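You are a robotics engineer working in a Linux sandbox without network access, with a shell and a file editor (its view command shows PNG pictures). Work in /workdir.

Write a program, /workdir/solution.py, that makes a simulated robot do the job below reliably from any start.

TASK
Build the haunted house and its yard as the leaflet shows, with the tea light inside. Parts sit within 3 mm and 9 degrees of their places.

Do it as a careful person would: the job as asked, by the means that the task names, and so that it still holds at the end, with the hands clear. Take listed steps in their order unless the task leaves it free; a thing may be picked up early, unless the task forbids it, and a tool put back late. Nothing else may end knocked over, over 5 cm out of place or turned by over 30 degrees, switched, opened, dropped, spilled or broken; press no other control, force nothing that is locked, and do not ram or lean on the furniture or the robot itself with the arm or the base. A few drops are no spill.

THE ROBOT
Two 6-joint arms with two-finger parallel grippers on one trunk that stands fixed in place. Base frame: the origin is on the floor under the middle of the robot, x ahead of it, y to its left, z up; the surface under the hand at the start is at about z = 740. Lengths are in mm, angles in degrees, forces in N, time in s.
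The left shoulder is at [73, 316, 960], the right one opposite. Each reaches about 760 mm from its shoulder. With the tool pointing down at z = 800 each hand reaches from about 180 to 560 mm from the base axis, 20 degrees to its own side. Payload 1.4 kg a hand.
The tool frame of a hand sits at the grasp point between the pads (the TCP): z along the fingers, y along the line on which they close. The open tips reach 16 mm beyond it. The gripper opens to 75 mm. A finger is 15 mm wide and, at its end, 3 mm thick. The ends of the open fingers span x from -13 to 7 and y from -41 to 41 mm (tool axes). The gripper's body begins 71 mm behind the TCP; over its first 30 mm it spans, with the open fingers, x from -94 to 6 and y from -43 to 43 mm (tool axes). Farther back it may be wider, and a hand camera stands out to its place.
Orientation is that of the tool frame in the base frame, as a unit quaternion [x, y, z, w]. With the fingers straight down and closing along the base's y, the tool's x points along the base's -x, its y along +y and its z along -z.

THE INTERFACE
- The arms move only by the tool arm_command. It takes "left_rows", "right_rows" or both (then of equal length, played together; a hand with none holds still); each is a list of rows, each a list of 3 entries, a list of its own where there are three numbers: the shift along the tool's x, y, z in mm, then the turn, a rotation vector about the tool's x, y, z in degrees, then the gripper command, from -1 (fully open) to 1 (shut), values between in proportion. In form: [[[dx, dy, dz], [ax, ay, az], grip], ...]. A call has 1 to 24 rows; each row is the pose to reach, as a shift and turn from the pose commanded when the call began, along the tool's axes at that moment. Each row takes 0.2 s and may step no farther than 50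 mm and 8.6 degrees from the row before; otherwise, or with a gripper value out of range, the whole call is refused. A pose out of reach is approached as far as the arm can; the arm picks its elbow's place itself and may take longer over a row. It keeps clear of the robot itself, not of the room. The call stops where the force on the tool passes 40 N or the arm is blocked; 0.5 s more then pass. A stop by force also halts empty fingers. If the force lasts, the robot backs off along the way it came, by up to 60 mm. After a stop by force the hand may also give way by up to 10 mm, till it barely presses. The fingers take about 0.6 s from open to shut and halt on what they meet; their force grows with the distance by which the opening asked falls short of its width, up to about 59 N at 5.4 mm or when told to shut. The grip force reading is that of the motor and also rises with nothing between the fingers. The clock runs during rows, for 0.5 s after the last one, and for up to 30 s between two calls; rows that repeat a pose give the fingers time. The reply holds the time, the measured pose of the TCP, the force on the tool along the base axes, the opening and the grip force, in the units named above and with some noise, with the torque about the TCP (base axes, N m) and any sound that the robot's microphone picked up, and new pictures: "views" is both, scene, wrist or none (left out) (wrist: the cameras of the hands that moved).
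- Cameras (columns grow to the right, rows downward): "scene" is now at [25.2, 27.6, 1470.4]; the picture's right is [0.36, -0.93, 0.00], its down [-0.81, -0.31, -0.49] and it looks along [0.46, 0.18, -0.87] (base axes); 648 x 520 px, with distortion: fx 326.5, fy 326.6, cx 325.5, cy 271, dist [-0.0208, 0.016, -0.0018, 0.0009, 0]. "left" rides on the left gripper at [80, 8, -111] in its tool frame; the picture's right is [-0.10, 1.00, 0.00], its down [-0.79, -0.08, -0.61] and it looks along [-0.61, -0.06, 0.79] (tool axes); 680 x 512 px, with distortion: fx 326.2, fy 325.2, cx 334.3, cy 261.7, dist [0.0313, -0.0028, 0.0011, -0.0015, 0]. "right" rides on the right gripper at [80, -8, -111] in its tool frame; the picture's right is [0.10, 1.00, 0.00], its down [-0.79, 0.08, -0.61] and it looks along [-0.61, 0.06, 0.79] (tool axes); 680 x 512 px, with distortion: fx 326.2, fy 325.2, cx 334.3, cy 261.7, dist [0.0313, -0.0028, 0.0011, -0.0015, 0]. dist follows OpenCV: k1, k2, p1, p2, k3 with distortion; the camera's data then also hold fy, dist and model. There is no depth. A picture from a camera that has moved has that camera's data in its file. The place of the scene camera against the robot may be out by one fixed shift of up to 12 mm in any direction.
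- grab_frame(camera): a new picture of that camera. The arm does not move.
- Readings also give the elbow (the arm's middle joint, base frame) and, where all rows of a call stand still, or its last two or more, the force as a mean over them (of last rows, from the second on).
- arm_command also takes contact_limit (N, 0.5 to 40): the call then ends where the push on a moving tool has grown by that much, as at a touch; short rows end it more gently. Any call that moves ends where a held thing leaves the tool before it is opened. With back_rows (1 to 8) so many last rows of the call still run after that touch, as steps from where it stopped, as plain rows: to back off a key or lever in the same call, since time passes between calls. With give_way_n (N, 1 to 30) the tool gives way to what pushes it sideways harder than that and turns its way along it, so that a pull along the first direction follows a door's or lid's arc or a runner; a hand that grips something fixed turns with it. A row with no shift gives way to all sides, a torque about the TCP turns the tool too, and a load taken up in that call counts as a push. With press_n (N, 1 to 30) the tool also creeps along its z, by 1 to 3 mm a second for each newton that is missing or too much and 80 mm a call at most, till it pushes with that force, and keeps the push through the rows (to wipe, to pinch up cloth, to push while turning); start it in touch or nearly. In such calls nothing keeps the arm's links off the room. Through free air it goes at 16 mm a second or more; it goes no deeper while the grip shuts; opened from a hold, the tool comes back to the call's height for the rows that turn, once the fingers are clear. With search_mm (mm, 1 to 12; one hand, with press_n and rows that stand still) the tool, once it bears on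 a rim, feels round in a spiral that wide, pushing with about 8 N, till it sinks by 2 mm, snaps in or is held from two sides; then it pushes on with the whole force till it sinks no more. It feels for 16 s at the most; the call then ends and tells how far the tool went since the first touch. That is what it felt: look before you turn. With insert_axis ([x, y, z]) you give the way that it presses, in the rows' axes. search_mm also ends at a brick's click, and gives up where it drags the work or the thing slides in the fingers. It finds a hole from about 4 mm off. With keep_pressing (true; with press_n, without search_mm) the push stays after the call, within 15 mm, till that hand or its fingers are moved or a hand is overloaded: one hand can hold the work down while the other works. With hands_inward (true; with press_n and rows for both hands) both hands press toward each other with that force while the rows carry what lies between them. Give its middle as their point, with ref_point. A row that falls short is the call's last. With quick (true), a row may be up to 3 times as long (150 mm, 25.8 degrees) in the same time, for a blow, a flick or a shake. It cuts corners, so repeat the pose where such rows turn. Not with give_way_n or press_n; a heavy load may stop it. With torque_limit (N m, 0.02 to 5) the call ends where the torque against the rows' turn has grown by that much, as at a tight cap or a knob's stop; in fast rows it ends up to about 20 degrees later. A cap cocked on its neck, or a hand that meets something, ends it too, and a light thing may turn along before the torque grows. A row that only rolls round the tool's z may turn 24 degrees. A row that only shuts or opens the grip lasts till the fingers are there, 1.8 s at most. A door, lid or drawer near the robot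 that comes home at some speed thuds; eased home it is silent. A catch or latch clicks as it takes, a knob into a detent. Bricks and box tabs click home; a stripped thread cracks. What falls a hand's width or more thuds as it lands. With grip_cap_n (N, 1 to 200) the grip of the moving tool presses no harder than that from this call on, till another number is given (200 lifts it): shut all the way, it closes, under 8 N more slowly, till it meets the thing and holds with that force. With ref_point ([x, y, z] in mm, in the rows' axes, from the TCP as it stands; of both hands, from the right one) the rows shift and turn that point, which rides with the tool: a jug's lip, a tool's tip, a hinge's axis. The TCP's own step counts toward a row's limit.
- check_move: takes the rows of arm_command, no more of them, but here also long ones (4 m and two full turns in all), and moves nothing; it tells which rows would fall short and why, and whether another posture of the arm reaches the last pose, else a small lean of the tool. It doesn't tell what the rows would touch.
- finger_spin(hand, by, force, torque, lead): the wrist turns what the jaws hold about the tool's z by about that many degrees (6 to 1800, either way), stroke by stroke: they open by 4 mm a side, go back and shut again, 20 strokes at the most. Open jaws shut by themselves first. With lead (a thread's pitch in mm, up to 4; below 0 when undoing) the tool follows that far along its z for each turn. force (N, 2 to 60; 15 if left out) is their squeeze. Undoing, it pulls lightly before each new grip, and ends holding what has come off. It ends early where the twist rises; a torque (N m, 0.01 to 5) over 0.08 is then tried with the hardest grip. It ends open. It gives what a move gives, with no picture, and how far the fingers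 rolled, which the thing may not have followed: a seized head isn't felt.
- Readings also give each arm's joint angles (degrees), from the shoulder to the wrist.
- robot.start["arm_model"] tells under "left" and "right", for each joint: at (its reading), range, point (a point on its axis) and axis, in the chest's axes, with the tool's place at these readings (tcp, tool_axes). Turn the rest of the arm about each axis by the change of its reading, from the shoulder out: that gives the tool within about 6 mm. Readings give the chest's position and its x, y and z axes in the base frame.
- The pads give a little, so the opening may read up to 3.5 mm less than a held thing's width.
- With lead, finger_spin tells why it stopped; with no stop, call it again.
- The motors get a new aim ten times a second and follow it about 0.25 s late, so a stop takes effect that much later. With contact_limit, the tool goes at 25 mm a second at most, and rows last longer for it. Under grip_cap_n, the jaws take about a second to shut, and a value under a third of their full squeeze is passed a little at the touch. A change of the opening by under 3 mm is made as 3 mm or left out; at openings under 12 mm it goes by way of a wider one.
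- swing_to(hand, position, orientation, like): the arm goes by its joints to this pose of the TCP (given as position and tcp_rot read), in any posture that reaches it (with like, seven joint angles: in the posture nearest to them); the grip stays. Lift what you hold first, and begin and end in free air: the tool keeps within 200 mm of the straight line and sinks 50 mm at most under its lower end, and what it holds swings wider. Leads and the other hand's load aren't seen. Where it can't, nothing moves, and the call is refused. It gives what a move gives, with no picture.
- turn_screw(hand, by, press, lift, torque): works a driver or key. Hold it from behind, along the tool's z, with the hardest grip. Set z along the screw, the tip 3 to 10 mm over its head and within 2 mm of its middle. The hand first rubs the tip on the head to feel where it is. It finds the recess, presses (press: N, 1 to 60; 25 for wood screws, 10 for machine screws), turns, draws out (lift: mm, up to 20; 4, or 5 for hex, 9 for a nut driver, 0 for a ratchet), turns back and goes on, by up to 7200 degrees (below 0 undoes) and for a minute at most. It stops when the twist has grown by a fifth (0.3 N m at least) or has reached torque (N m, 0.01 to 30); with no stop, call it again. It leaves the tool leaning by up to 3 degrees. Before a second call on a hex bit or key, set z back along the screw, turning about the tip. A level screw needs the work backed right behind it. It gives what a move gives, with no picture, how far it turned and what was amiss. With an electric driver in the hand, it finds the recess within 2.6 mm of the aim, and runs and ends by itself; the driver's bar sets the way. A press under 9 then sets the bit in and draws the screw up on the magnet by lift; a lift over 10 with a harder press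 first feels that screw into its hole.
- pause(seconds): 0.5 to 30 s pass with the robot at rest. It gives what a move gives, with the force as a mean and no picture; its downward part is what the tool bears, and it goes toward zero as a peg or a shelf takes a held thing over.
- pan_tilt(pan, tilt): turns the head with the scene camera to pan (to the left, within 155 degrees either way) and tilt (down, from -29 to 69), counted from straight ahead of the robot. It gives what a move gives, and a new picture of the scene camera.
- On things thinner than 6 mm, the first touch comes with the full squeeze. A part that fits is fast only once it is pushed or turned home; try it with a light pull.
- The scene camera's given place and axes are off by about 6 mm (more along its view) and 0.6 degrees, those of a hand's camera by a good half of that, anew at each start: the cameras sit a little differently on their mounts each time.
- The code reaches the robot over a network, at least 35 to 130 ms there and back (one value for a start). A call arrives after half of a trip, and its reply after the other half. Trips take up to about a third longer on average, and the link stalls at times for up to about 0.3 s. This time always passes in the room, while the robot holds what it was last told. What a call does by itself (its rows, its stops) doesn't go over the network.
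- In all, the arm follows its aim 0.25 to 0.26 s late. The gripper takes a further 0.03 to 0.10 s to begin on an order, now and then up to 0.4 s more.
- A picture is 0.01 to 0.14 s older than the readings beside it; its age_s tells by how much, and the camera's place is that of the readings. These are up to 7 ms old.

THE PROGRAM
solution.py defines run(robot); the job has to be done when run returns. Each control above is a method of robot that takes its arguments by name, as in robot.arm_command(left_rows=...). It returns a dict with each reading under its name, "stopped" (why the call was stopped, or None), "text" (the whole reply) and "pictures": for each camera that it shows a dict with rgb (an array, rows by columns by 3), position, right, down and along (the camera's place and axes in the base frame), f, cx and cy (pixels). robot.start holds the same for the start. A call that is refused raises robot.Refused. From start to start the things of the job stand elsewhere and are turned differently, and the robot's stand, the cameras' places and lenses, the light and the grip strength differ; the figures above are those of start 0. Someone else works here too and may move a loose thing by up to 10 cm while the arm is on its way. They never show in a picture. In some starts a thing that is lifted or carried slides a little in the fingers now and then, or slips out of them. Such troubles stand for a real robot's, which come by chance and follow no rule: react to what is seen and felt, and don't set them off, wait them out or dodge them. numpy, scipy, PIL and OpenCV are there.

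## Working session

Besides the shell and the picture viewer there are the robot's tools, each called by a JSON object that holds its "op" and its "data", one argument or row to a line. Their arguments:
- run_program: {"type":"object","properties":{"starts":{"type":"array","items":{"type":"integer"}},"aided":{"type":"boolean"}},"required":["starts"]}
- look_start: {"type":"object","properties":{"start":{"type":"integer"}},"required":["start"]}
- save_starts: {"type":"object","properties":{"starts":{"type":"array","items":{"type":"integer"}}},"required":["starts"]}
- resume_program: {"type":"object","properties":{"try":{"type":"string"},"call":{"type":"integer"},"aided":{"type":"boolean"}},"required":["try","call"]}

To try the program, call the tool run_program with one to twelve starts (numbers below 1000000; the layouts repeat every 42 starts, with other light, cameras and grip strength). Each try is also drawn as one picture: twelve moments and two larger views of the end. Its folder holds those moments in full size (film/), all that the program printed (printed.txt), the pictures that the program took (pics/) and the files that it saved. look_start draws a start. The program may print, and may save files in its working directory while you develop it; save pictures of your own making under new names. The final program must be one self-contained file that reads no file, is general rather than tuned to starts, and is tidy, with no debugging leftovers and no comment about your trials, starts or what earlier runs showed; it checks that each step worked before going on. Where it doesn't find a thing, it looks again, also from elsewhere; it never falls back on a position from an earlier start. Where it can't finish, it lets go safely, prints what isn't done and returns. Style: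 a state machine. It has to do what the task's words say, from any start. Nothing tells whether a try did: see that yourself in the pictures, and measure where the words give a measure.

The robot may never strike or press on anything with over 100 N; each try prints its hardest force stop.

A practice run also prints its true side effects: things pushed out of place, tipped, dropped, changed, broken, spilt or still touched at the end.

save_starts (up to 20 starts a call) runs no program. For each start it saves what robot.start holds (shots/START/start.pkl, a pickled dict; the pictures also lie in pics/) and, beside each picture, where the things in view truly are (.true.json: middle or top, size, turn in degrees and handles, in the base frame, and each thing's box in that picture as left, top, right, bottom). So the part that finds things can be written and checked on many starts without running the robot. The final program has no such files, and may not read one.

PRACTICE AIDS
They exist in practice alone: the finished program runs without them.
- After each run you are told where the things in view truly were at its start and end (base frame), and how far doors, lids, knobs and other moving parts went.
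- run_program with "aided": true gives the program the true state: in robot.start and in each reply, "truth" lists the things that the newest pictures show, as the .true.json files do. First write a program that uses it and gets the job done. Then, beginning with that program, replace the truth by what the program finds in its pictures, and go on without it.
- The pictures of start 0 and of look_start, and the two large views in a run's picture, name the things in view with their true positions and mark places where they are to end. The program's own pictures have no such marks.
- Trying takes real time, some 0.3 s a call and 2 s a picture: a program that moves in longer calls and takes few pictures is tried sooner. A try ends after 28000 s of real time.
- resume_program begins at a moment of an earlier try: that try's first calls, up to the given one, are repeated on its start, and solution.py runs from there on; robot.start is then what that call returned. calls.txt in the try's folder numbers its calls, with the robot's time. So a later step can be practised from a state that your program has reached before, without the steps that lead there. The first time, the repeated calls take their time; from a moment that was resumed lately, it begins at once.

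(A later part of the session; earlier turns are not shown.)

View /workdir/runs/049_start677/film.png

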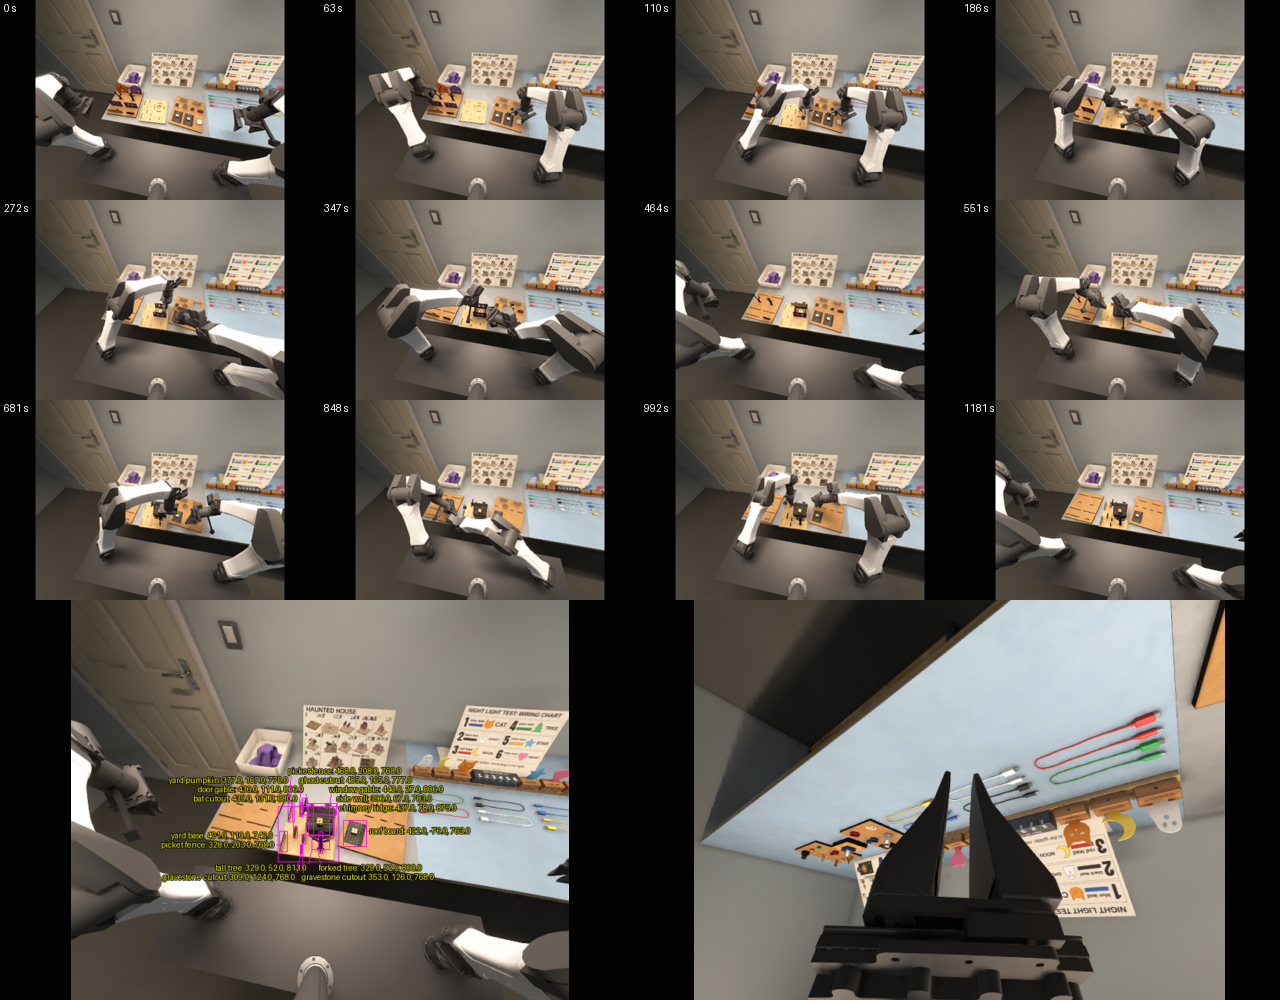

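```bash
cd /workdir/dev; wc -l src/*.py; cat src/60_planning.py
```

```text
   179 src/10_geometry.py
   175 src/20_models.py
    96 src/25_bodies.py
   134 src/28_kit.py
   161 src/30_belief.py
   193 src/35_room.py
   202 src/40_vision.py
   153 src/45_eyes.py
   156 src/50_moving.py
   342 src/60_planning.py
   224 src/65_finding.py
   440 src/70_skills.py
   267 src/80_job.py
  2722 total
# --------------------------------------------------------------------------
# Planning: which hand takes a piece, how, and whether it is set down on the way
# --------------------------------------------------------------------------

BACK_OFF, HOVER = 32.0, 13.0  # from a grasp along the fingers; over a joint
TAKING_GAP, LEAVING_GAP = 17.0, 9.5  # how much wider than the piece the jaws open
STOP_COST, SLIDE_COST, FLIP_COST, MARGINAL, NO_WAY = 5.0, 4.0, 4.0, 25.0, 75.0
RACK_SHIFTS = [(x, y) for x in (-39, -22, 22, 39) for y in (-15, 0, 15)] + [(-32, 28), (-32, -28)]  # it stays near its place
LATER = 0.93  # what a step's cost counts for, against the step before it
OUTLIERS = block((-94, 6), (-46, 46), (-66,)) + block((95,), (-22, 22), (-105,)) + block((-80, -8), (-36, 36), (-170,))
LAY_BYS = [Spot(board, flat(x, y, 0, yaw), "flat", 0) for board, places in (
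    ("base", [(55, -62, 90), (0, -62, 90), (-55, -62, 90), (72, -50, 0), (72, 45, 0)]),
    ("right rack", [(x, y, yaw) for y, yaw in ((-62, 0), (-45, 90)) for x in (-75, -38, 0, 38, 75)])) for x, y, yaw in places]


class NoWay(Trouble):
    """A piece cannot be moved as the boards now lie."""


def strain(margin, least, ample):
    """Cost of a small margin: nothing if it is ample, infinite below the least."""
    return np.where(margin < least, np.inf, 4 * np.clip((ample - margin) / (ample - least), 0, 1)**2)


def jaw_gap(grasp, taking):
    return min(grasp.width + (TAKING_GAP if taking else LEAVING_GAP), FULL_OPENING)


class Station:
    """One hand with one piece at one pose: what each grasp costs there.

    Each grasp may be used in a few manners: when taking, with the plate leaning by its play in the slot;
    when leaving, hooked in from either side.
    """

    def __init__(self, room, name, hand, spot, pose, taking):
        self.room, self.name, self.hand, self.spot, self.pose, self.taking = room, name, hand, spot, pose, taking
        self.grasps, self.board = GRASPS[kind_of(name)], room.poses.get(spot.board, np.eye(4))
        if taking:
            self.manners = (0.0, 2.5, -2.5) if spot.joint == "slot" else (0.0,)
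        else:
            self.manners = (0,) if spot.joint in ("lap", "flat") else (1, -1)
        self.tightness = np.full((len(self.grasps), len(self.manners)), np.nan)

    @cached_property
    def tools(self):
        """Tool poses in the room, by grasp, manner and moment."""
        grips, mouth, tools = np.array([grasp.pose for grasp in self.grasps]), shift(z=self.spot.stroke), []
        for manner in self.manners:
            seat = self.board @ self.pose @ turn(0, manner * self.taking)
            moments = [seat @ grips, seat @ grips @ shift(z=-BACK_OFF), seat @ mouth @ shift(z=HOVER) @ grips]
            if manner and not self.taking:
                edge, draw, lean = hooking(self.spot.joint, manner)
                moments += [seat @ mouth @ leaning(edge, lean, offset) @ grips
                            for offset in ((0, 0, -2), (0, -3 * draw, HOVER))]
            tools.append(np.stack(moments, 1))
        return np.stack(tools, 1)

    def reach_after(self, move):
        """Cost of the reach, by grasp and manner, if the board were moved so."""
        postures = self.room.belief.postures(self.hand, move @ self.tools)
        least = slack(postures).min(2)
        from_trunk = box_distance(apply(forward(self.hand, np.nan_to_num(postures)), OUTLIERS), ROBOT_BOXES[0]).min((2, 3))
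        return (strain(least, 0.3 if self.taking else 1.3, 9.0) + MARGINAL * (least < 2) + strain(from_trunk, 9, 26)
                + np.abs(self.manners) * self.taking * 0.6)

    @cached_property
    def reach(self):
        return self.reach_after(np.eye(4))

    def costs(self, move=None):
        """Cost of each grasp in its best manner; too low for those not yet measured."""
        reach = self.reach if move is None else self.reach_after(move)
        return (reach + np.where(np.isnan(self.tightness), 0, self.tightness)).min(1)

    def measure(self, index):
        """Work out how much room a grasp leaves round the hand and the arm."""
        if np.isnan(self.tightness[index, 0]):
            tools = self.tools[index]
            least = self.room.emptied().clearance(self.hand, tools.reshape(-1, 4, 4), jaw_gap(self.grasps[index], self.taking),
                                                  [self.name], alone=True).reshape(len(tools), -1).min(1)
            self.tightness[index] = strain(least, 0.4, 1.5) if self.spot.joint == "recess" else strain(least, 2.0, 9.0)

    def manner(self, index, failed=()):
        self.measure(index)
        return self.manners[(self.reach[index] + self.tightness[index] + 6 * np.isin(self.manners, failed)).argmin()]


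@dataclass
class Hop:
    """A piece is taken at one station and left at another."""
    cost: float
    index: int  # of the grasp
    start: Station
    end: Station


def best_hop(pairs, bar=NO_WAY, tried=()):
    """The cheapest hop between pairs of stations, each pair with an extra cost; rather not a grasp already tried."""
    def totals(start, end, extra):
        habit = [grasp.cost + 2.0 * tried.count((start.hand, i)) for i, grasp in enumerate(start.grasps)]
        return start.costs() + end.costs() + extra + habit

    pairs = [pair for pair in pairs if pair[0].hand == pair[1].hand and np.isfinite(pair[0].costs()).any()]
    table = np.array([totals(*pair) for pair in pairs] or [[np.inf]])
    while table.min() < bar:
        row, index = np.unravel_index(table.argmin(), table.shape)
        start, end, extra = pairs[row]
        end.measure(index)
        if np.isfinite(end.costs()[index]):
            start.measure(index)
        cost = totals(start, end, extra)[index]
        if cost <= table[row, index]:
            return Hop(cost, index, start, end)
        table[row, index] = cost
    return None


class Ways:
    """The ways to take a piece to its place: directly, or by setting it down once where it can be held anew."""

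    def __init__(self, room, spots, name):
        self.room, self.spots, self.name, source = room, spots, name, spots[name]
        source = replace(source, place=inv(room.poses.get(source.board, np.eye(4))) @ room.poses[name])
        self.source = self.stations(source, source.place, True)
        self.goal = [station for pose in poses_at(LEAFLET[name], name) for station in self.stations(LEAFLET[name], pose, False)]

    def stations(self, spot, pose, taking):
        return [Station(self.room, self.name, hand, spot, pose, taking) for hand in SIDE]

    def to_goal(self, starts):
        """A plate keeps the face that it showed in its rack to the front, if that comes cheap."""
        return [(start, end, FLIP_COST * (self.name not in LOOSE and end.pose[:3, 0] @ end.spot.place[:3, 0] < 0))
                for start in starts for end in self.goal]

    def stops(self):
        """Free spots where the piece can be set down for a while, those that both hands reach well first."""
        room, name = self.room, self.name
        taken = [spot for other, spot in self.spots.items() if other != name]
        spots = LAY_BYS if name in LOOSE else [
            spot for owner, spot in [*LEAFLET.items(), *STOCK.items()]
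            if spot.joint == "slot" and spot is not LEAFLET[name] and spot not in taken and half_foot(owner) >= half_foot(name)
            and (spot.board == "base" or owner == name or name not in TOP_HEAVY)]
        for spot in sorted(spots, key=lambda spot: norm((room.poses[spot.board] @ spot.place)[:2, 3] - (330, 0))):
            for pose in poses_at(spot, name):
                skin = apply(room.poses[spot.board] @ pose, SKINS[kind_of(name)]) + (0, 0, 4)
                if room.distances(skin, [name, spot.board]).min() > 3:
                    yield spot, pose

    def by_stop(self, tried=(), bar=NO_WAY, onward=True):
        """The best hop to a stop. A thing that is to stay there a while is rather not left on the base."""
        best = None
        for spot, pose in self.stops():
            extra = STOP_COST * (4 if spot.board == "base" and not onward else 1)
            first = best_hop(itertools.product(self.source, self.stations(spot, pose, False), [extra]), bar, tried)
            rest = first and onward and best_hop(self.to_goal(self.stations(spot, pose, True)), bar - first.cost)
            if rest or first and not onward:
                best = replace(first, cost=first.cost + (rest.cost if rest else 0))
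                bar = best.cost - 1
                if bar < STOP_COST + 2.5:
                    break
        return best

    def best(self, tried=()):
        """The first hop of the best way, with the cost of the whole way; None if there is none."""
        direct = best_hop(self.to_goal(self.source), tried=tried)
        if direct and direct.cost < STOP_COST + 3 or not (self.served(self.source) and self.served(self.goal)):
            return direct
        return self.by_stop(tried, direct.cost - 1 if direct else NO_WAY) or direct

    @staticmethod
    def served(stations, bar=NO_WAY):
        """Whether any grasp will do at one end of the way."""
        return best_hop(((station, station, 0) for station in stations), 2 * bar) is not None

    def estimate(self, moves):
        """A quick and hopeful guess of the cost, if some boards were moved."""
        def by_hand(stations):
            costs = [station.costs(moves.get(station.spot.board)) for station in stations]
            return np.reshape(costs, (-1, len(SIDE), len(costs[0]))).min(0)

        habit = np.array([grasp.cost for grasp in self.source[0].grasps])
        source, goal = by_hand(self.source) + habit, by_hand(self.goal)
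        return min((source + goal).min(), STOP_COST + 2 + min(source.min(), NO_WAY) + min((goal + habit).min(), NO_WAY))


def footprint(name, pose):
    box = SHAPES[kind_of(name)][0].box
    return apply(pose, block(box[:, 0], box[:, 1], (0,)))[[0, 2, 3, 1], :2]


def apart(a, b):
    """The widest gap between two convex outlines along one of their sides' normals; negative if they overlap."""
    normals = unit(np.vstack([np.roll(outline, 1, 0) - outline for outline in (a, b)])) @ [[0, 1], [-1, 0]]
    a, b = a @ normals.T, b @ normals.T
    return np.maximum(a.min(0) - b.max(0), b.min(0) - a.max(0)).max()


@dataclass
class Slide:
    """A board is drawn over the table to a new pose."""
    cost: float
    board: str
    goal: np.ndarray


class Planner:
    def __init__(self, belief, spots):
        self.belief, self.spots, self.slid, self.homes = belief, spots, Counter(), {}

    def lying(self):
        """The loose things that are neither built in nor in a hand."""
        return [name for name in LOOSE if self.belief.things[name].parent is None and self.belief.pose(name)[2, 3] > 0]

    def next_hop(self, name, tried, aside=False):
        ways = Ways(Room(self.belief), self.spots, name)
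        hop = ways.by_stop(tried, onward=False) if aside else ways.best(tried)
        if hop is None:
            raise NoWay(f"no way to move the {name}")
        return hop

    def end_for(self, hop, misfits):
        """Where a held piece goes, and in which manner.

        As planned if that is still free, in reach and has not failed twice; else to its place or to a stop.
        """
        ways, hand = Ways(Room(self.belief), self.spots, hop.end.name), hop.end.hand
        stops = (station for spot, pose in ways.stops() for station in ways.stations(spot, pose, False))
        blocked = self.in_the_way(ways.name) and LEAFLET[ways.name]
        for end in itertools.chain(ways.stations(hop.end.spot, hop.end.pose, False), ways.goal, stops):
            failed = [manner for spot, manner in misfits if spot is end.spot]
            if end.hand == hand and len(failed) < 2 and end.spot is not blocked:
                end.measure(hop.index)
                if np.isfinite(end.costs()[hop.index]):
                    return end, end.manner(hop.index, failed)
        return hop.end, hop.end.manner(hop.index)

    def in_the_way(self, name):
        """A loose thing that lies where this piece is to go, or None."""
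        room = Room(self.belief)
        skin = apply(room.poses["base"] @ LEAFLET[name].place, SKINS[kind_of(name)])
        for other in (other for other in self.lying() if other != name):
            if room.distances(skin + (0, 0, 15), [thing for thing in room.poses if thing != other]).min() < 8:
                return other
        return None

    def all_ways(self, room, todo):
        """The ways for the pieces still to do, each in the room as it will be at its turn."""
        spots, ways = self.spots, []
        for name in todo:
            ways.append(Ways(room, spots, name))
            room, spots = room.with_poses({name: room.poses["base"] @ LEAFLET[name].place}), spots | {name: LEAFLET[name]}
        return ways

    def passing(self, board, goal):
        """A board's outlines on its way to a pose."""
        return [footprint(board, pose) for pose in ramp(self.belief.pose(board), goal, 3)]

    def swept(self, slide):
        """The loose things that a sliding board would meet. Those laid on it, or level on a rack, ride along."""
        riders = [name for name in Room(self.belief).lying_on(slide.board) if self.spots[name].board == slide.board
                  or slide.board in RACKS and tilt_of(self.belief.pose(name)) < 6]
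        return [name for name in self.lying() if name not in riders and min(
            apart(outline, footprint(name, self.belief.pose(name))) for outline in self.passing(slide.board, slide.goal)) < 6]

    def slides(self, board, origin, shifts, turns, front):
        """The slides on which a board neither meets another nor leaves the table; a rack keeps the base's way free."""
        here, slides = self.belief.pose(board), []
        others = [footprint(name, self.belief.pose(name)) for name in BOARDS if name != board]
        if board in RACKS and not self.slid["base"]:
            others += [footprint("base", shift(x) @ self.belief.pose("base")) for x in (-90, -180)]
        least = [min(6.0, apart(footprint(board, here), other)) - 0.1 for other in others]
        for (x, y), yaw in itertools.product(shifts, turns):
            goal = flat(origin[0, 3] + x, origin[1, 3] + y, TOP, heading(origin) + yaw)
            slide = Slide(SLIDE_COST * (1 + 3 * self.slid[board]), board, goal)
            if goal[0, 3] > front + 50 and all(apart(outline, other) > room for outline in self.passing(board, goal)
                                               for other, room in zip(others, least)):
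                overhang, (distance, angle) = max(0.0, front + 110 - goal[0, 3]), gap(here, goal)
                slide.cost += STOP_COST * len(self.swept(slide)) + distance / 60 + angle / 20 + overhang / 15
                slides.append(slide)
        return slides

    def handle(self, slide):
        """The best way to hold a board all along a slide: by itself or by a plate that stands in it."""
        room, best = Room(self.belief), None
        rooms = room, room.moved(slide.board, slide.goal)
        handles = [name for name in self.belief.children(slide.board) if self.spots[name].joint == "slot" and name not in TOP_HEAVY]
        if slide.board == "base" and self.spots["tea light"] is not LEAFLET["tea light"]:
            handles = ["base"]
        for name in handles:
            spot = Spot(slide.board, inv(room.poses[slide.board]) @ room.poses[name], "flat", 0)
            pairs = [(*(Station(each, name, hand, spot, spot.place, True) for each in rooms), norm(spot.place[:2, 3]) / 60)
                     for hand in SIDE]
            best = best_hop(pairs, best.cost if best else NO_WAY) or best
        return best

    def best_slide(self, slides, ways, costs, todo):
        """The slide that makes the rest of the job cheapest, its next steps above all; None if the board is best left."""
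        weights = LATER ** np.arange(len(todo))
        room, best, bar, hardest = Room(self.belief), None, weights @ costs, np.argsort(-weights * costs)
        guesses = [slide.cost + sum(weights[i] * ways[i].estimate({slide.board: slide.goal @ inv(room.poses[slide.board])})
                                    for i in hardest[:7]) for slide in slides]
        judged = []
        for slide in (slides[i] for i in np.argsort(guesses)):
            if len(judged) == (3 if bar < NO_WAY / 2 else 8):
                break
            if any(gap(slide.goal, goal)[0] + 1.5 * gap(slide.goal, goal)[1] < 38 for goal in judged):
                continue
            if self.handle(slide):
                judged.append(slide.goal)
                total, after = slide.cost, self.all_ways(room.moved(slide.board, slide.goal), todo)
                for i in hardest:
                    total += weights[i] * self.cost(after[i]) if total < bar else 0
                if total < bar:
                    best, bar = slide, total
        return best

    def cost(self, ways):
        hop = ways.best()
        return hop.cost if hop else NO_WAY * (3 - ways.served(ways.source) - ways.served(ways.goal))

    def rack_slide(self, todo, front):
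        """A slide that brings a piece from the edge of the arms' reach well into it, or None."""
        room = Room(self.belief)
        ways = self.all_ways(room, todo)
        for rack in (rack for rack in RACKS if self.slid[rack] < 3):
            on_rack = self.belief.children(rack) + room.lying_on(rack)
            if any(way.name in on_rack and not way.served(way.source, MARGINAL) for way in ways):
                slides = self.slides(rack, self.homes.setdefault(rack, room.poses[rack]), RACK_SHIFTS, range(-14, 15, 7), front)
                slide = self.best_slide(slides, ways, [self.cost(way) for way in ways], todo)
                if slide:
                    return slide
        return None

    def base_slide(self, todo, front):
        """A slide of the base that is worth while, or None."""
        ways = self.all_ways(Room(self.belief), todo)
        costs = [self.cost(way) for way in ways]
        if self.slid["base"] > 3 or max(costs) < 12 + 10 * self.slid["base"]:
            return None
        shifts = itertools.product(range(60, -220, -30), range(-60, 61, 20))
        return self.best_slide(self.slides("base", self.belief.pose("base"), shifts, range(-20, 21, 10), front), ways, costs, todo)
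```

```bash
cd /workdir/dev; cat src/80_job.py
```

```text
# --------------------------------------------------------------------------
# The job, as a state machine
# --------------------------------------------------------------------------

MOST_TROUBLES, MOST_FITTINGS, MOST_INSPECTIONS = 8, 3, 3


class State(Enum):
    SURVEY = auto()
    CALIBRATE = auto()
    EXAMINE = auto()
    ARRANGE = auto()
    PLAN = auto()
    PICK = auto()
    CARRY = auto()
    FIT = auto()
    RELEASE = auto()
    CHECK = auto()
    RECOVER = auto()
    RETRIEVE = auto()
    INSPECT = auto()
    FINISH = auto()
    END = auto()


class Job:
    def __init__(self, robot):
        rng = np.random.default_rng(1)
        self.robot, self.belief = robot, Belief()
        self.arms, self.eyes = Arms(robot, self.belief, rng), Eyes(robot, self.belief, rng)
        self.finder = Finder(robot, self.belief, self.arms, self.eyes)
        self.spots = STOCK | {name: LYING for name in LOOSE}
        self.planner = Planner(self.belief, self.spots)
        self.todo, self.undone = list(LEAFLET), []
        self.missing, self.unexamined, self.uncalibrated = list(SEARCHES), set(LOOSE), list(SIDE)
        self.arranged, self.inspections = False, 0
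        self.troubles, self.tried = Counter(), {name: [] for name in LEAFLET}
        self.slide = self.hop = self.hand = self.fitting = self.trouble = None
        self.misfits = []  # the spots and manners in which the held piece has not gone in

    def run(self):
        state = State.SURVEY
        while state is not State.END:
            state = self.step(state)
        self.report()

    def report(self):
        if self.undone + self.todo:
            print("Not done:", ", ".join(self.undone + self.todo))
        else:
            print("The haunted house and its yard are built.")

    def step(self, state):
        try:
            return getattr(self, state.name.lower())()
        except (Trouble, self.robot.Refused, ValueError) as trouble:
            print(f"{state.name.lower()}: {trouble}")
            self.trouble = trouble
            blamed = trouble.name if isinstance(trouble, Missing) and trouble.name in LOOSE else self.current()
            self.troubles[blamed] += 1
            if self.troubles[blamed] > MOST_TROUBLES + 4:
                return State.END if state is State.FINISH else State.FINISH
            return State.RECOVER

    def current(self):
        return self.todo[0] if self.todo else None

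    def holding(self):
        return self.hand is not None and self.hand.holds()

    def give_up(self, name):
        """Leave a piece out, and with it those that rest on it."""
        if name in self.todo:
            self.todo.remove(name)
            self.undone.append(name)
        for other in (other for other, spot in LEAFLET.items() if name in spot.mates):
            self.give_up(other)

    def write_off(self, name):
        print("not found:", name)
        self.belief.put(name, None, NOWHERE, [0] * 6)
        self.give_up(name)

    def survey(self):
        hopeless = [name for name in self.missing if name in LOOSE and self.troubles[name] >= MOST_TROUBLES]
        self.unexamined |= set(self.missing) & set(LOOSE)
        lost = self.finder.survey([name for name in self.missing if name not in hopeless])
        if set(lost) & set(BOARDS):
            print("not found:", ", ".join(lost))
            return State.FINISH
        for name in lost + hopeless:
            self.write_off(name)
        self.missing = []
        return State.CALIBRATE

    def calibrate(self):
        while self.uncalibrated:
            self.finder.calibrate(self.uncalibrated[0])
            self.uncalibrated.pop(0)
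        return State.EXAMINE

    def examine(self):
        """Look closely at the loose things that have been moved, or may have been."""
        lying = set(self.planner.lying())
        if lying - self.unexamined:
            self.unexamined |= self.finder.strayed(lying - self.unexamined)
        for name in sorted(self.unexamined & lying):
            self.finder.examine(name)
            self.unexamined.discard(name)
        if self.holding():
            return State.CARRY
        return State.PLAN if self.arranged else State.ARRANGE

    def arrange(self):
        """Draw the base, or a rack, nearer where the arms could not do the rest well."""
        rest = self.todo, self.finder.front
        self.slide = self.slide or self.planner.rack_slide(*rest) or self.planner.base_slide(*rest)
        if self.slide is None:
            self.arranged = True
            return State.PLAN
        for name in self.planner.swept(self.slide):
            self.hop = self.planner.next_hop(name, self.tried[name], aside=True)
            return State.PICK
        slide, self.slide = self.slide, None
        handle = self.planner.handle(slide)
        if handle is None:
            raise NoWay(f"no way to hold the {slide.board}")
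        self.hand = Hand(self.finder, handle.start.hand, handle.start.name, handle.start.grasps[handle.index])
        self.hand.take_hold(0)
        self.planner.slid[slide.board] += 1
        self.unexamined.update(Room(self.belief).lying_on(slide.board))
        self.hand.drag(slide.board, slide.goal)
        if not self.hand.sight():
            raise Missing(slide.board)
        return State.EXAMINE

    def plan(self):
        if self.troubles[self.current()] >= MOST_TROUBLES:
            self.give_up(self.current())
        if not self.todo:
            return State.INSPECT
        if self.spots[self.current()] is LEAFLET[self.current()] and self.finder.confirm(self.current()):
            self.todo.remove(self.current())
            return State.PLAN
        self.slide = self.planner.rack_slide(self.todo, self.finder.front)
        if self.slide:
            return State.ARRANGE
        name = self.planner.in_the_way(self.current())
        self.hop = self.planner.next_hop(name or self.current(), self.tried[name or self.current()], aside=bool(name))
        return State.PICK

    def pick(self):
        start, index = self.hop.start, self.hop.index
        self.hand = Hand(self.finder, start.hand, start.name, start.grasps[index])
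        self.fitting, self.misfits = None, []
        self.tried[start.name].append((start.hand, index))
        self.hand.take_hold(start.manner(index))
        place = self.belief.things[start.name].nominal
        self.hand.attach()
        if self.spots[start.name] is LEAFLET[start.name] and start.spot.joint == "lap":
            self.fitting = Fitting(self.hand, LEAFLET[start.name], place, 0)
            if self.fitting.engaged():
                return State.FIT
        if not self.hand.draw_out(start.spot, start.spot.stroke):
            self.hand.leave(start.spot, place)
            raise Trouble(f"the {start.name} binds")
        return State.CARRY

    def carry(self):
        end, manner = self.planner.end_for(self.hop, self.misfits)
        self.fitting = Fitting(self.hand, end.spot, end.pose, manner)
        self.fitting.arrive()
        return State.FIT

    def fit(self):
        fitting = self.fitting
        for attempt in range(MOST_FITTINGS):
            fitting.measure(from_elsewhere=attempt > 1)
            if fitting.insert() or not fitting.back_out():
                return State.RELEASE
        self.misfits.append((fitting.spot, fitting.manner))
        if fitting.spot.joint != "pegs":
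            self.unexamined.update(self.planner.lying())
        raise Trouble(f"the {fitting.name} does not go in")

    def release(self):
        self.spots[self.hand.name] = self.fitting.spot
        self.hand.leave(self.fitting.spot, self.fitting.pose)
        return State.CHECK

    def check(self):
        name, fitting = self.hand.name, self.fitting
        if fitting.spot.joint == "flat":
            self.unexamined.add(name)
            return State.EXAMINE
        if not self.finder.confirm(name, [camera for camera in (fitting.watcher, fitting.side) if camera]):
            self.belief.loosen(name, LOOSE_IN_PLACE)
            raise Trouble(f"the {name} does not sit in its place")
        if fitting.spot is LEAFLET[name]:
            self.todo.remove(name)
        return State.EXAMINE

    def recover(self):
        """Get the hand free, and go on from what the trouble has left."""
        if isinstance(self.trouble, NoRoute) and self.hand is not None:
            with suppress(NoRoute):
                self.arms.park(OTHER[self.hand.side])
        if self.holding() and not self.hand.grips():
            return State.RETRIEVE
        if self.holding() and self.fitting and self.fitting.engaged():
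            return State.RELEASE
        if self.holding():
            self.hand.get_clear(self.fitting.spot if self.fitting else self.hop.start.spot)
        elif self.hand is not None and self.arms.grips[self.hand.side] == 1:
            self.hand.let_go()
            self.hand.withdraw()
        if isinstance(self.trouble, NoRoute):
            self.arms.park_both()
        if isinstance(self.trouble, NoWay):
            self.arranged, self.slide = False, None
            if self.troubles[self.current()] > 1:
                self.missing = self.planner.lying()
        if isinstance(self.trouble, Missing):
            self.missing = [name for name in SEARCHES if name == self.trouble.name or name in self.missing]
            self.arranged &= self.trouble.name != "base"
        return State.SURVEY if self.missing else State.CALIBRATE

    def retrieve(self):
        """Find a piece that has slipped from the fingers: in the joint that it was over, or else on the table."""
        name, last = self.hand.name, self.belief.pose(self.hand.name)
        self.belief.attach(name, None, LOOSE_IN_PLACE)
        self.hand.let_go()
        self.hand.withdraw()
        for station in filter(None, (self.hop.start, self.fitting)):
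            spot = station.spot
            if spot.board and gap(self.belief.pose(spot.board) @ station.pose, last)[0] < spot.stroke + 30:
                self.belief.put(name, spot.board, station.pose, SEATED)
                if self.finder.confirm(name):
                    self.spots[name] = self.spots[name] if station is self.hop.start else spot
                    return State.PLAN
        self.spots[name] = LYING
        if name in LOOSE:
            self.belief.put(name, None, flat(*last[:2, 3], TOP, 0), LOOSE_MOVES)
            self.missing.append(name)
            return State.SURVEY
        self.write_off(name)
        return State.PLAN

    def inspect(self):
        """Look over the whole work; a piece that has come out of its place is fitted anew, unless others rest on it."""
        self.inspections += 1
        built = [name for name in LEAFLET if name not in self.undone]
        for name in self.finder.displaced(built):
            covered = name == "tea light" or any(name in LEAFLET[other].mates for other in built)
            self.belief.loosen(name, LOOSE_IN_PLACE)
            (self.undone if covered or self.inspections >= MOST_INSPECTIONS else self.todo).append(name)
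        return State.PLAN if self.todo else State.FINISH

    def finish(self):
        if self.holding():
            self.hand.set_down()
        self.arms.park_both()
        return State.END


def run(robot):
    Job(robot).run()
```

```bash
cd /workdir/dev; cat harness.py | head -90; cat plan.py; ./lg 049_start677 0 60 -f 2>/dev/null | head -5; grep -n "STATE\|state" /workdir/runs/049_start677/log.txt | head -5
```

```text
"""development only: counts calls, logs fits and steps, saves checkpoints"""
import os; os.environ['OMP_NUM_THREADS']='1'; os.environ['OPENBLAS_NUM_THREADS']='1'
from load import *
import traceback, functools, resource
cv2.setNumThreads(1)
LOG=[None]; NOW=[0.0,0]
def log(*a):
    if LOG[0] is None: LOG[0]=open('log.txt','a',buffering=1)
    print(f'{NOW[0]:6.1f} #{NOW[1]}',*a,file=LOG[0])
core.print=lambda *a:(log('PRINT',*a),print(f'{NOW[0]:.0f}',*a))
def r1(v): return '['+' '.join(f'{x:.1f}' for x in v)+']'
class Counted:
    def __init__(s,robot,n=0): s._r=robot; s.n=n; s.start=robot.start; s.Refused=robot.Refused; s.last=robot.start; s.log=[]; s.seen={}; s.note(robot.start)
    def note(s,r):
        for x in r.get('truth') or []:
            key=(x['name'],*x['centre'],x.get('yaw'),x.get('tilt'))
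            if key not in s.seen and NOW[0]>=0: s.seen[key]=1; log('      TRUTH',x['name'],x['centre'],'yaw',x.get('yaw'),'tilt',x.get('tilt'))
    def __getattr__(s,k):
        f=getattr(s._r,k)
        def g(*a,**kw):
            r=f(*a,**kw); s.n+=1; s.last=r; NOW[:]=r.get('t',NOW[0]),s.n; s.note(r)
            s.log.append((s.n,k,kw,{a:b for a,b in r.items() if a not in('pictures','text')}))
            if r.get('heard'): log('      SOUND',r['heard'])
            return r
        return g
def save(obj,name):
    class P(pickle.Pickler):
        def persistent_id(s,o): return 'robot' if isinstance(o,Counted) else None
    P(open(name,'wb')).dump(obj)
def restore(name,robot):
    class U(pickle.Unpickler):
        def persistent_load(s,p): return robot
    return U(open(name,'rb')).load()
def wrap(cls,name):
    def deco(g):
        f=getattr(cls,name); setattr(cls,name,lambda self,*a,**k:g(f,self,*a,**k))
    return deco
@wrap(Eyes,'take')
def _(f,self,camera):
    p=f(self,camera); p.n=self.robot.n; p.state=(self.belief.x.copy(),); return p
@wrap(Eyes,'thing')
def _(f,self,picture,name,*a,**k):
    self.label=name
    try: return f(self,picture,name,*a,**k)
    finally: self.label='fingers'
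@wrap(Eyes,'match')
def _(f,self,picture,edges,relation,*a,**k):
    T0=relation(self.belief.x); fit=f(self,picture,edges,relation,*a,**k); label=getattr(self,'label','fingers')
    if fit is not None:
        fit.info=(picture,edges,label,untwist(inv(T0)@fit.pose))
        log(f'        ({picture.camera[0]} {label}: sh {fit.share:.2f} am {fit.amount:.0f} su {fit.surprise:.0f} d {r1(fit.info[3])})')
    return fit
@wrap(Eyes,'accept')
def _(f,self,fit):
    if fit is not None:
        picture,edges,label,d=fit.info; n=getattr(picture,'n',NOW[1])
        log(f'      {picture.camera[0]} {label}: {"ok" if fit else "NO"} sh {fit.share:.2f} am {fit.amount:.0f} su {fit.surprise:.0f} d {r1(d)}')
        picture.marks=getattr(picture,'marks',[])+[(picture.project(apply(fit.pose,edges.points)).astype(np.float32),bool(fit),label)]
        pickle.dump((picture.camera,picture.marks),open(f'fit_{n:04d}.pkl','wb'))
    return f(self,fit)
@wrap(Arms,'play')
def _(f,self,hand,aims,**k):
    try: return f(self,hand,aims,**k)
    finally:
        a=self.belief.arms[hand]; F=JOB[0].fitting; who=sys._getframe(2).f_code.co_name+'<'+sys._getframe(3).f_code.co_name
        extra=''
        if STATE[0] is State.FIT and F.side==hand and F.hand.holds():
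            extra='state '+r1(F.state())
            if F.manner: extra+=' edge '+r1(F.leading(F.state()))
        log(f'    {hand[0]} {who} rows {len(aims)} lag {r1(self.aims[hand][:3,3]-a.reading[:3,3])} w {a.opening:.1f} F {r1(self.robot.last.get(hand+'_contact_force',[0]))} {extra}')
@wrap(Fitting,'glance')
def _(f,self):
    s=f(self); who=sys._getframe(2).f_code.co_name
    log(f'  GLANCE {who} {self.name} aim {r1(self.aim)} read {r1(self.leading(self.state()))} seen {r1(self.leading(s))} state {r1(s)}'); return s
@wrap(Fitting,'insert')
def _(f,self):
    t=NOW[0]; r=f(self); log(f'  INSERT {self.name} {self.side} {self.spot.joint} manner {self.manner} {"OK" if r else "FAIL"} {NOW[0]-t:.0f}s'); return r
@wrap(Hand,'draw_out')
def _(f,self,*a):
    r=f(self,*a); log(f'    drawn {self.name} {r}'); return r
@wrap(Finder,'strayed')
def _(f,self,names):
    o=f(self,names); log('    strayed',sorted(o),'of',sorted(names)); return o
@wrap(Finder,'offset')
def _(f,self,picture,name):
    o=f(self,picture,name); log('    offset',name,None if o is None else r1(o)); return o
JOB=[None]; STATE=[None]
def drive(robot,prepare=None,limit=1e9,resume=None):
    R=Counted(robot); state=State.SURVEY
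    if resume: J,state,R.n=restore(resume,R); J.belief.read(robot.start)
"""planning only: pieces are teleported"""
from fake import *
def plan(k,seed=0,show=False):
    R=Fake(k,seed); J=R.job=Job(R); B=J.belief; W=R.W; B.x[:len(W.x)-W.x.size]=B.x[:0]
    for key in B.blocks:
        if isinstance(key,tuple): B.x[B.blocks[key]]=W.x[W.blocks[key]]
    for n in SEARCHES: B.put(n,None,W.pose(n),[1]*6)
    for h in SIDE: B.arms[h].joints=PARKED; B.arms[h].reading=forward(h,PARKED)
    J.finder.fence_in(); P=J.planner; t0=time.process_time(); notes=[]; b0=B.pose('base'); todo=list(J.todo)
    def do(h):
        sp=h.end.spot; J.spots[h.start.name]=sp
        if sp.joint=='flat': B.put(h.start.name,None,B.pose(sp.board)@h.end.pose,[1]*6); notes.append(f'@{sp.board[0]}{sp.place[0,3]:.0f},{sp.place[1,3]:.0f}')
        else: B.put(h.start.name,sp.board,h.end.pose,[1]*6)
    def short(n): return ''.join(w[0] for w in n.split()[:-1])+n.split()[-1][:5]
    def arrange(todo):
        for _ in range(8):
            sl=P.rack_slide(todo,J.finder.front) or P.base_slide(todo,J.finder.front)
            if sl is None: break
            board,goal,hop=sl.board,sl.goal,P.handle(sl)
            for _ in range(3):
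                for n in P.swept(sl): do(P.next_hop(n,[],aside=True)); notes.append('aside:'+short(n))
            d=goal[:2,3]-B.pose(board)[:2,3]; notes.append(f'{short(board)}({d[0]:.0f},{d[1]:.0f},{heading(inv(B.pose(board))@goal):.0f};{short(hop.start.name)}{hop.cost:.0f})')
            for n in Room(B).lying_on(board): B.put(n,None,goal@inv(B.pose(board))@B.pose(n),[1]*6)
            B.put(board,None,goal,[1]*6); P.slid[board]+=1
    try: arrange(todo)
    except Trouble as e: notes.append('FAIL '+str(e))
    t1=time.process_time()
    for j,name in enumerate(todo):
        again=False
        for i in range(5):
            try:
                o=P.in_the_way(name); h=P.next_hop(o or name,[],aside=bool(o)); do(h)
            except Trouble as e:
                if again: notes.append('FAIL:'+short(name)); break
                again=True; notes.append('|')
                try: arrange(todo[j:])
                except Trouble as e: notes.append('FAIL '+str(e))
                continue
            if h.end.spot is LEAFLET[name]:
                if 4<h.start.grasps[h.index].width and name not in LOOSE: notes.append('E:'+short(name))
                if h.cost>6: notes.append(f'{short(name)}={h.cost:.0f}')
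                break
            notes.append(('aside:'+short(o)) if o else f'stop:{short(name)}{h.cost:.0f}')
        else: notes.append('FAIL:loop')
    print(f'{k:2d} base {b0[0,3]:.0f},{b0[1,3]:.0f},{heading(b0):.0f} front {J.finder.front:.0f} cpu {t1-t0:.0f}+{time.process_time()-t1:.0f}',*notes,flush=True)
    return J
if __name__=='__main__':
    for a in sys.argv[1:]: plan(int(a))
0#0 SURVEY tea light cpu 1
5#3 s base: ok sh 0.92 am 179 su 1 d [1.1 -0.1 -11.0 0.1 -0.3 -1.2]
5#3 s left rack: ok sh 0.83 am 413 su 9 d [14.9 -30.3 0.8 -0.4 -0.1 -4.3]
5#3 s right rack: ok sh 0.86 am 230 su 3 d [-10.7 3.2 3.4 0.1 -0.2 -2.9]
5#3 s left roof board: ok sh 0.90 am 53 su 0 d [-2.4 0.0 -0.1 0.1 -0.2 -2.6]
275: 145.3 #64     r slide<hover rows 2 lag [-0.2 0.1 -3.2] w 36.2 F [0.3 0.3 0.9] state [0.3 -1.7 14.1 -9.0 0.2 -0.2] edge [0.3 -1.9 3.1]
276: 146.7 #65     r slide<land rows 4 lag [-0.7 -0.8 -3.2] w 36.2 F [-2.4 -1.3 1.1] state [0.1 -2.1 7.4 -9.0 0.2 0.0] edge [0.1 -2.4 -3.6]
285: 146.7 #67   GLANCE land tea light aim [0.0 -2.0] read [0.5 -2.1 -3.6] seen [0.8 -2.8 -3.9] state [0.8 -2.5 7.1 -9.1 -0.2 0.1]
286: 150.3 #68     r follow<right rows 12 lag [-4.6 -2.4 -12.7] w 36.2 F [-8.3 -11.9 4.8] state [0.9 1.6 0.3 -0.1 -0.5 -0.1] edge [1.0 1.6 -7.8]
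293: 150.3 #70   GLANCE press_home tea light aim [0.0 -2.0] read [0.5 0.6 -7.8] seen [-0.2 0.8 -7.5] state [-0.1 0.8 0.5 0.1 -0.6 0.2]
```

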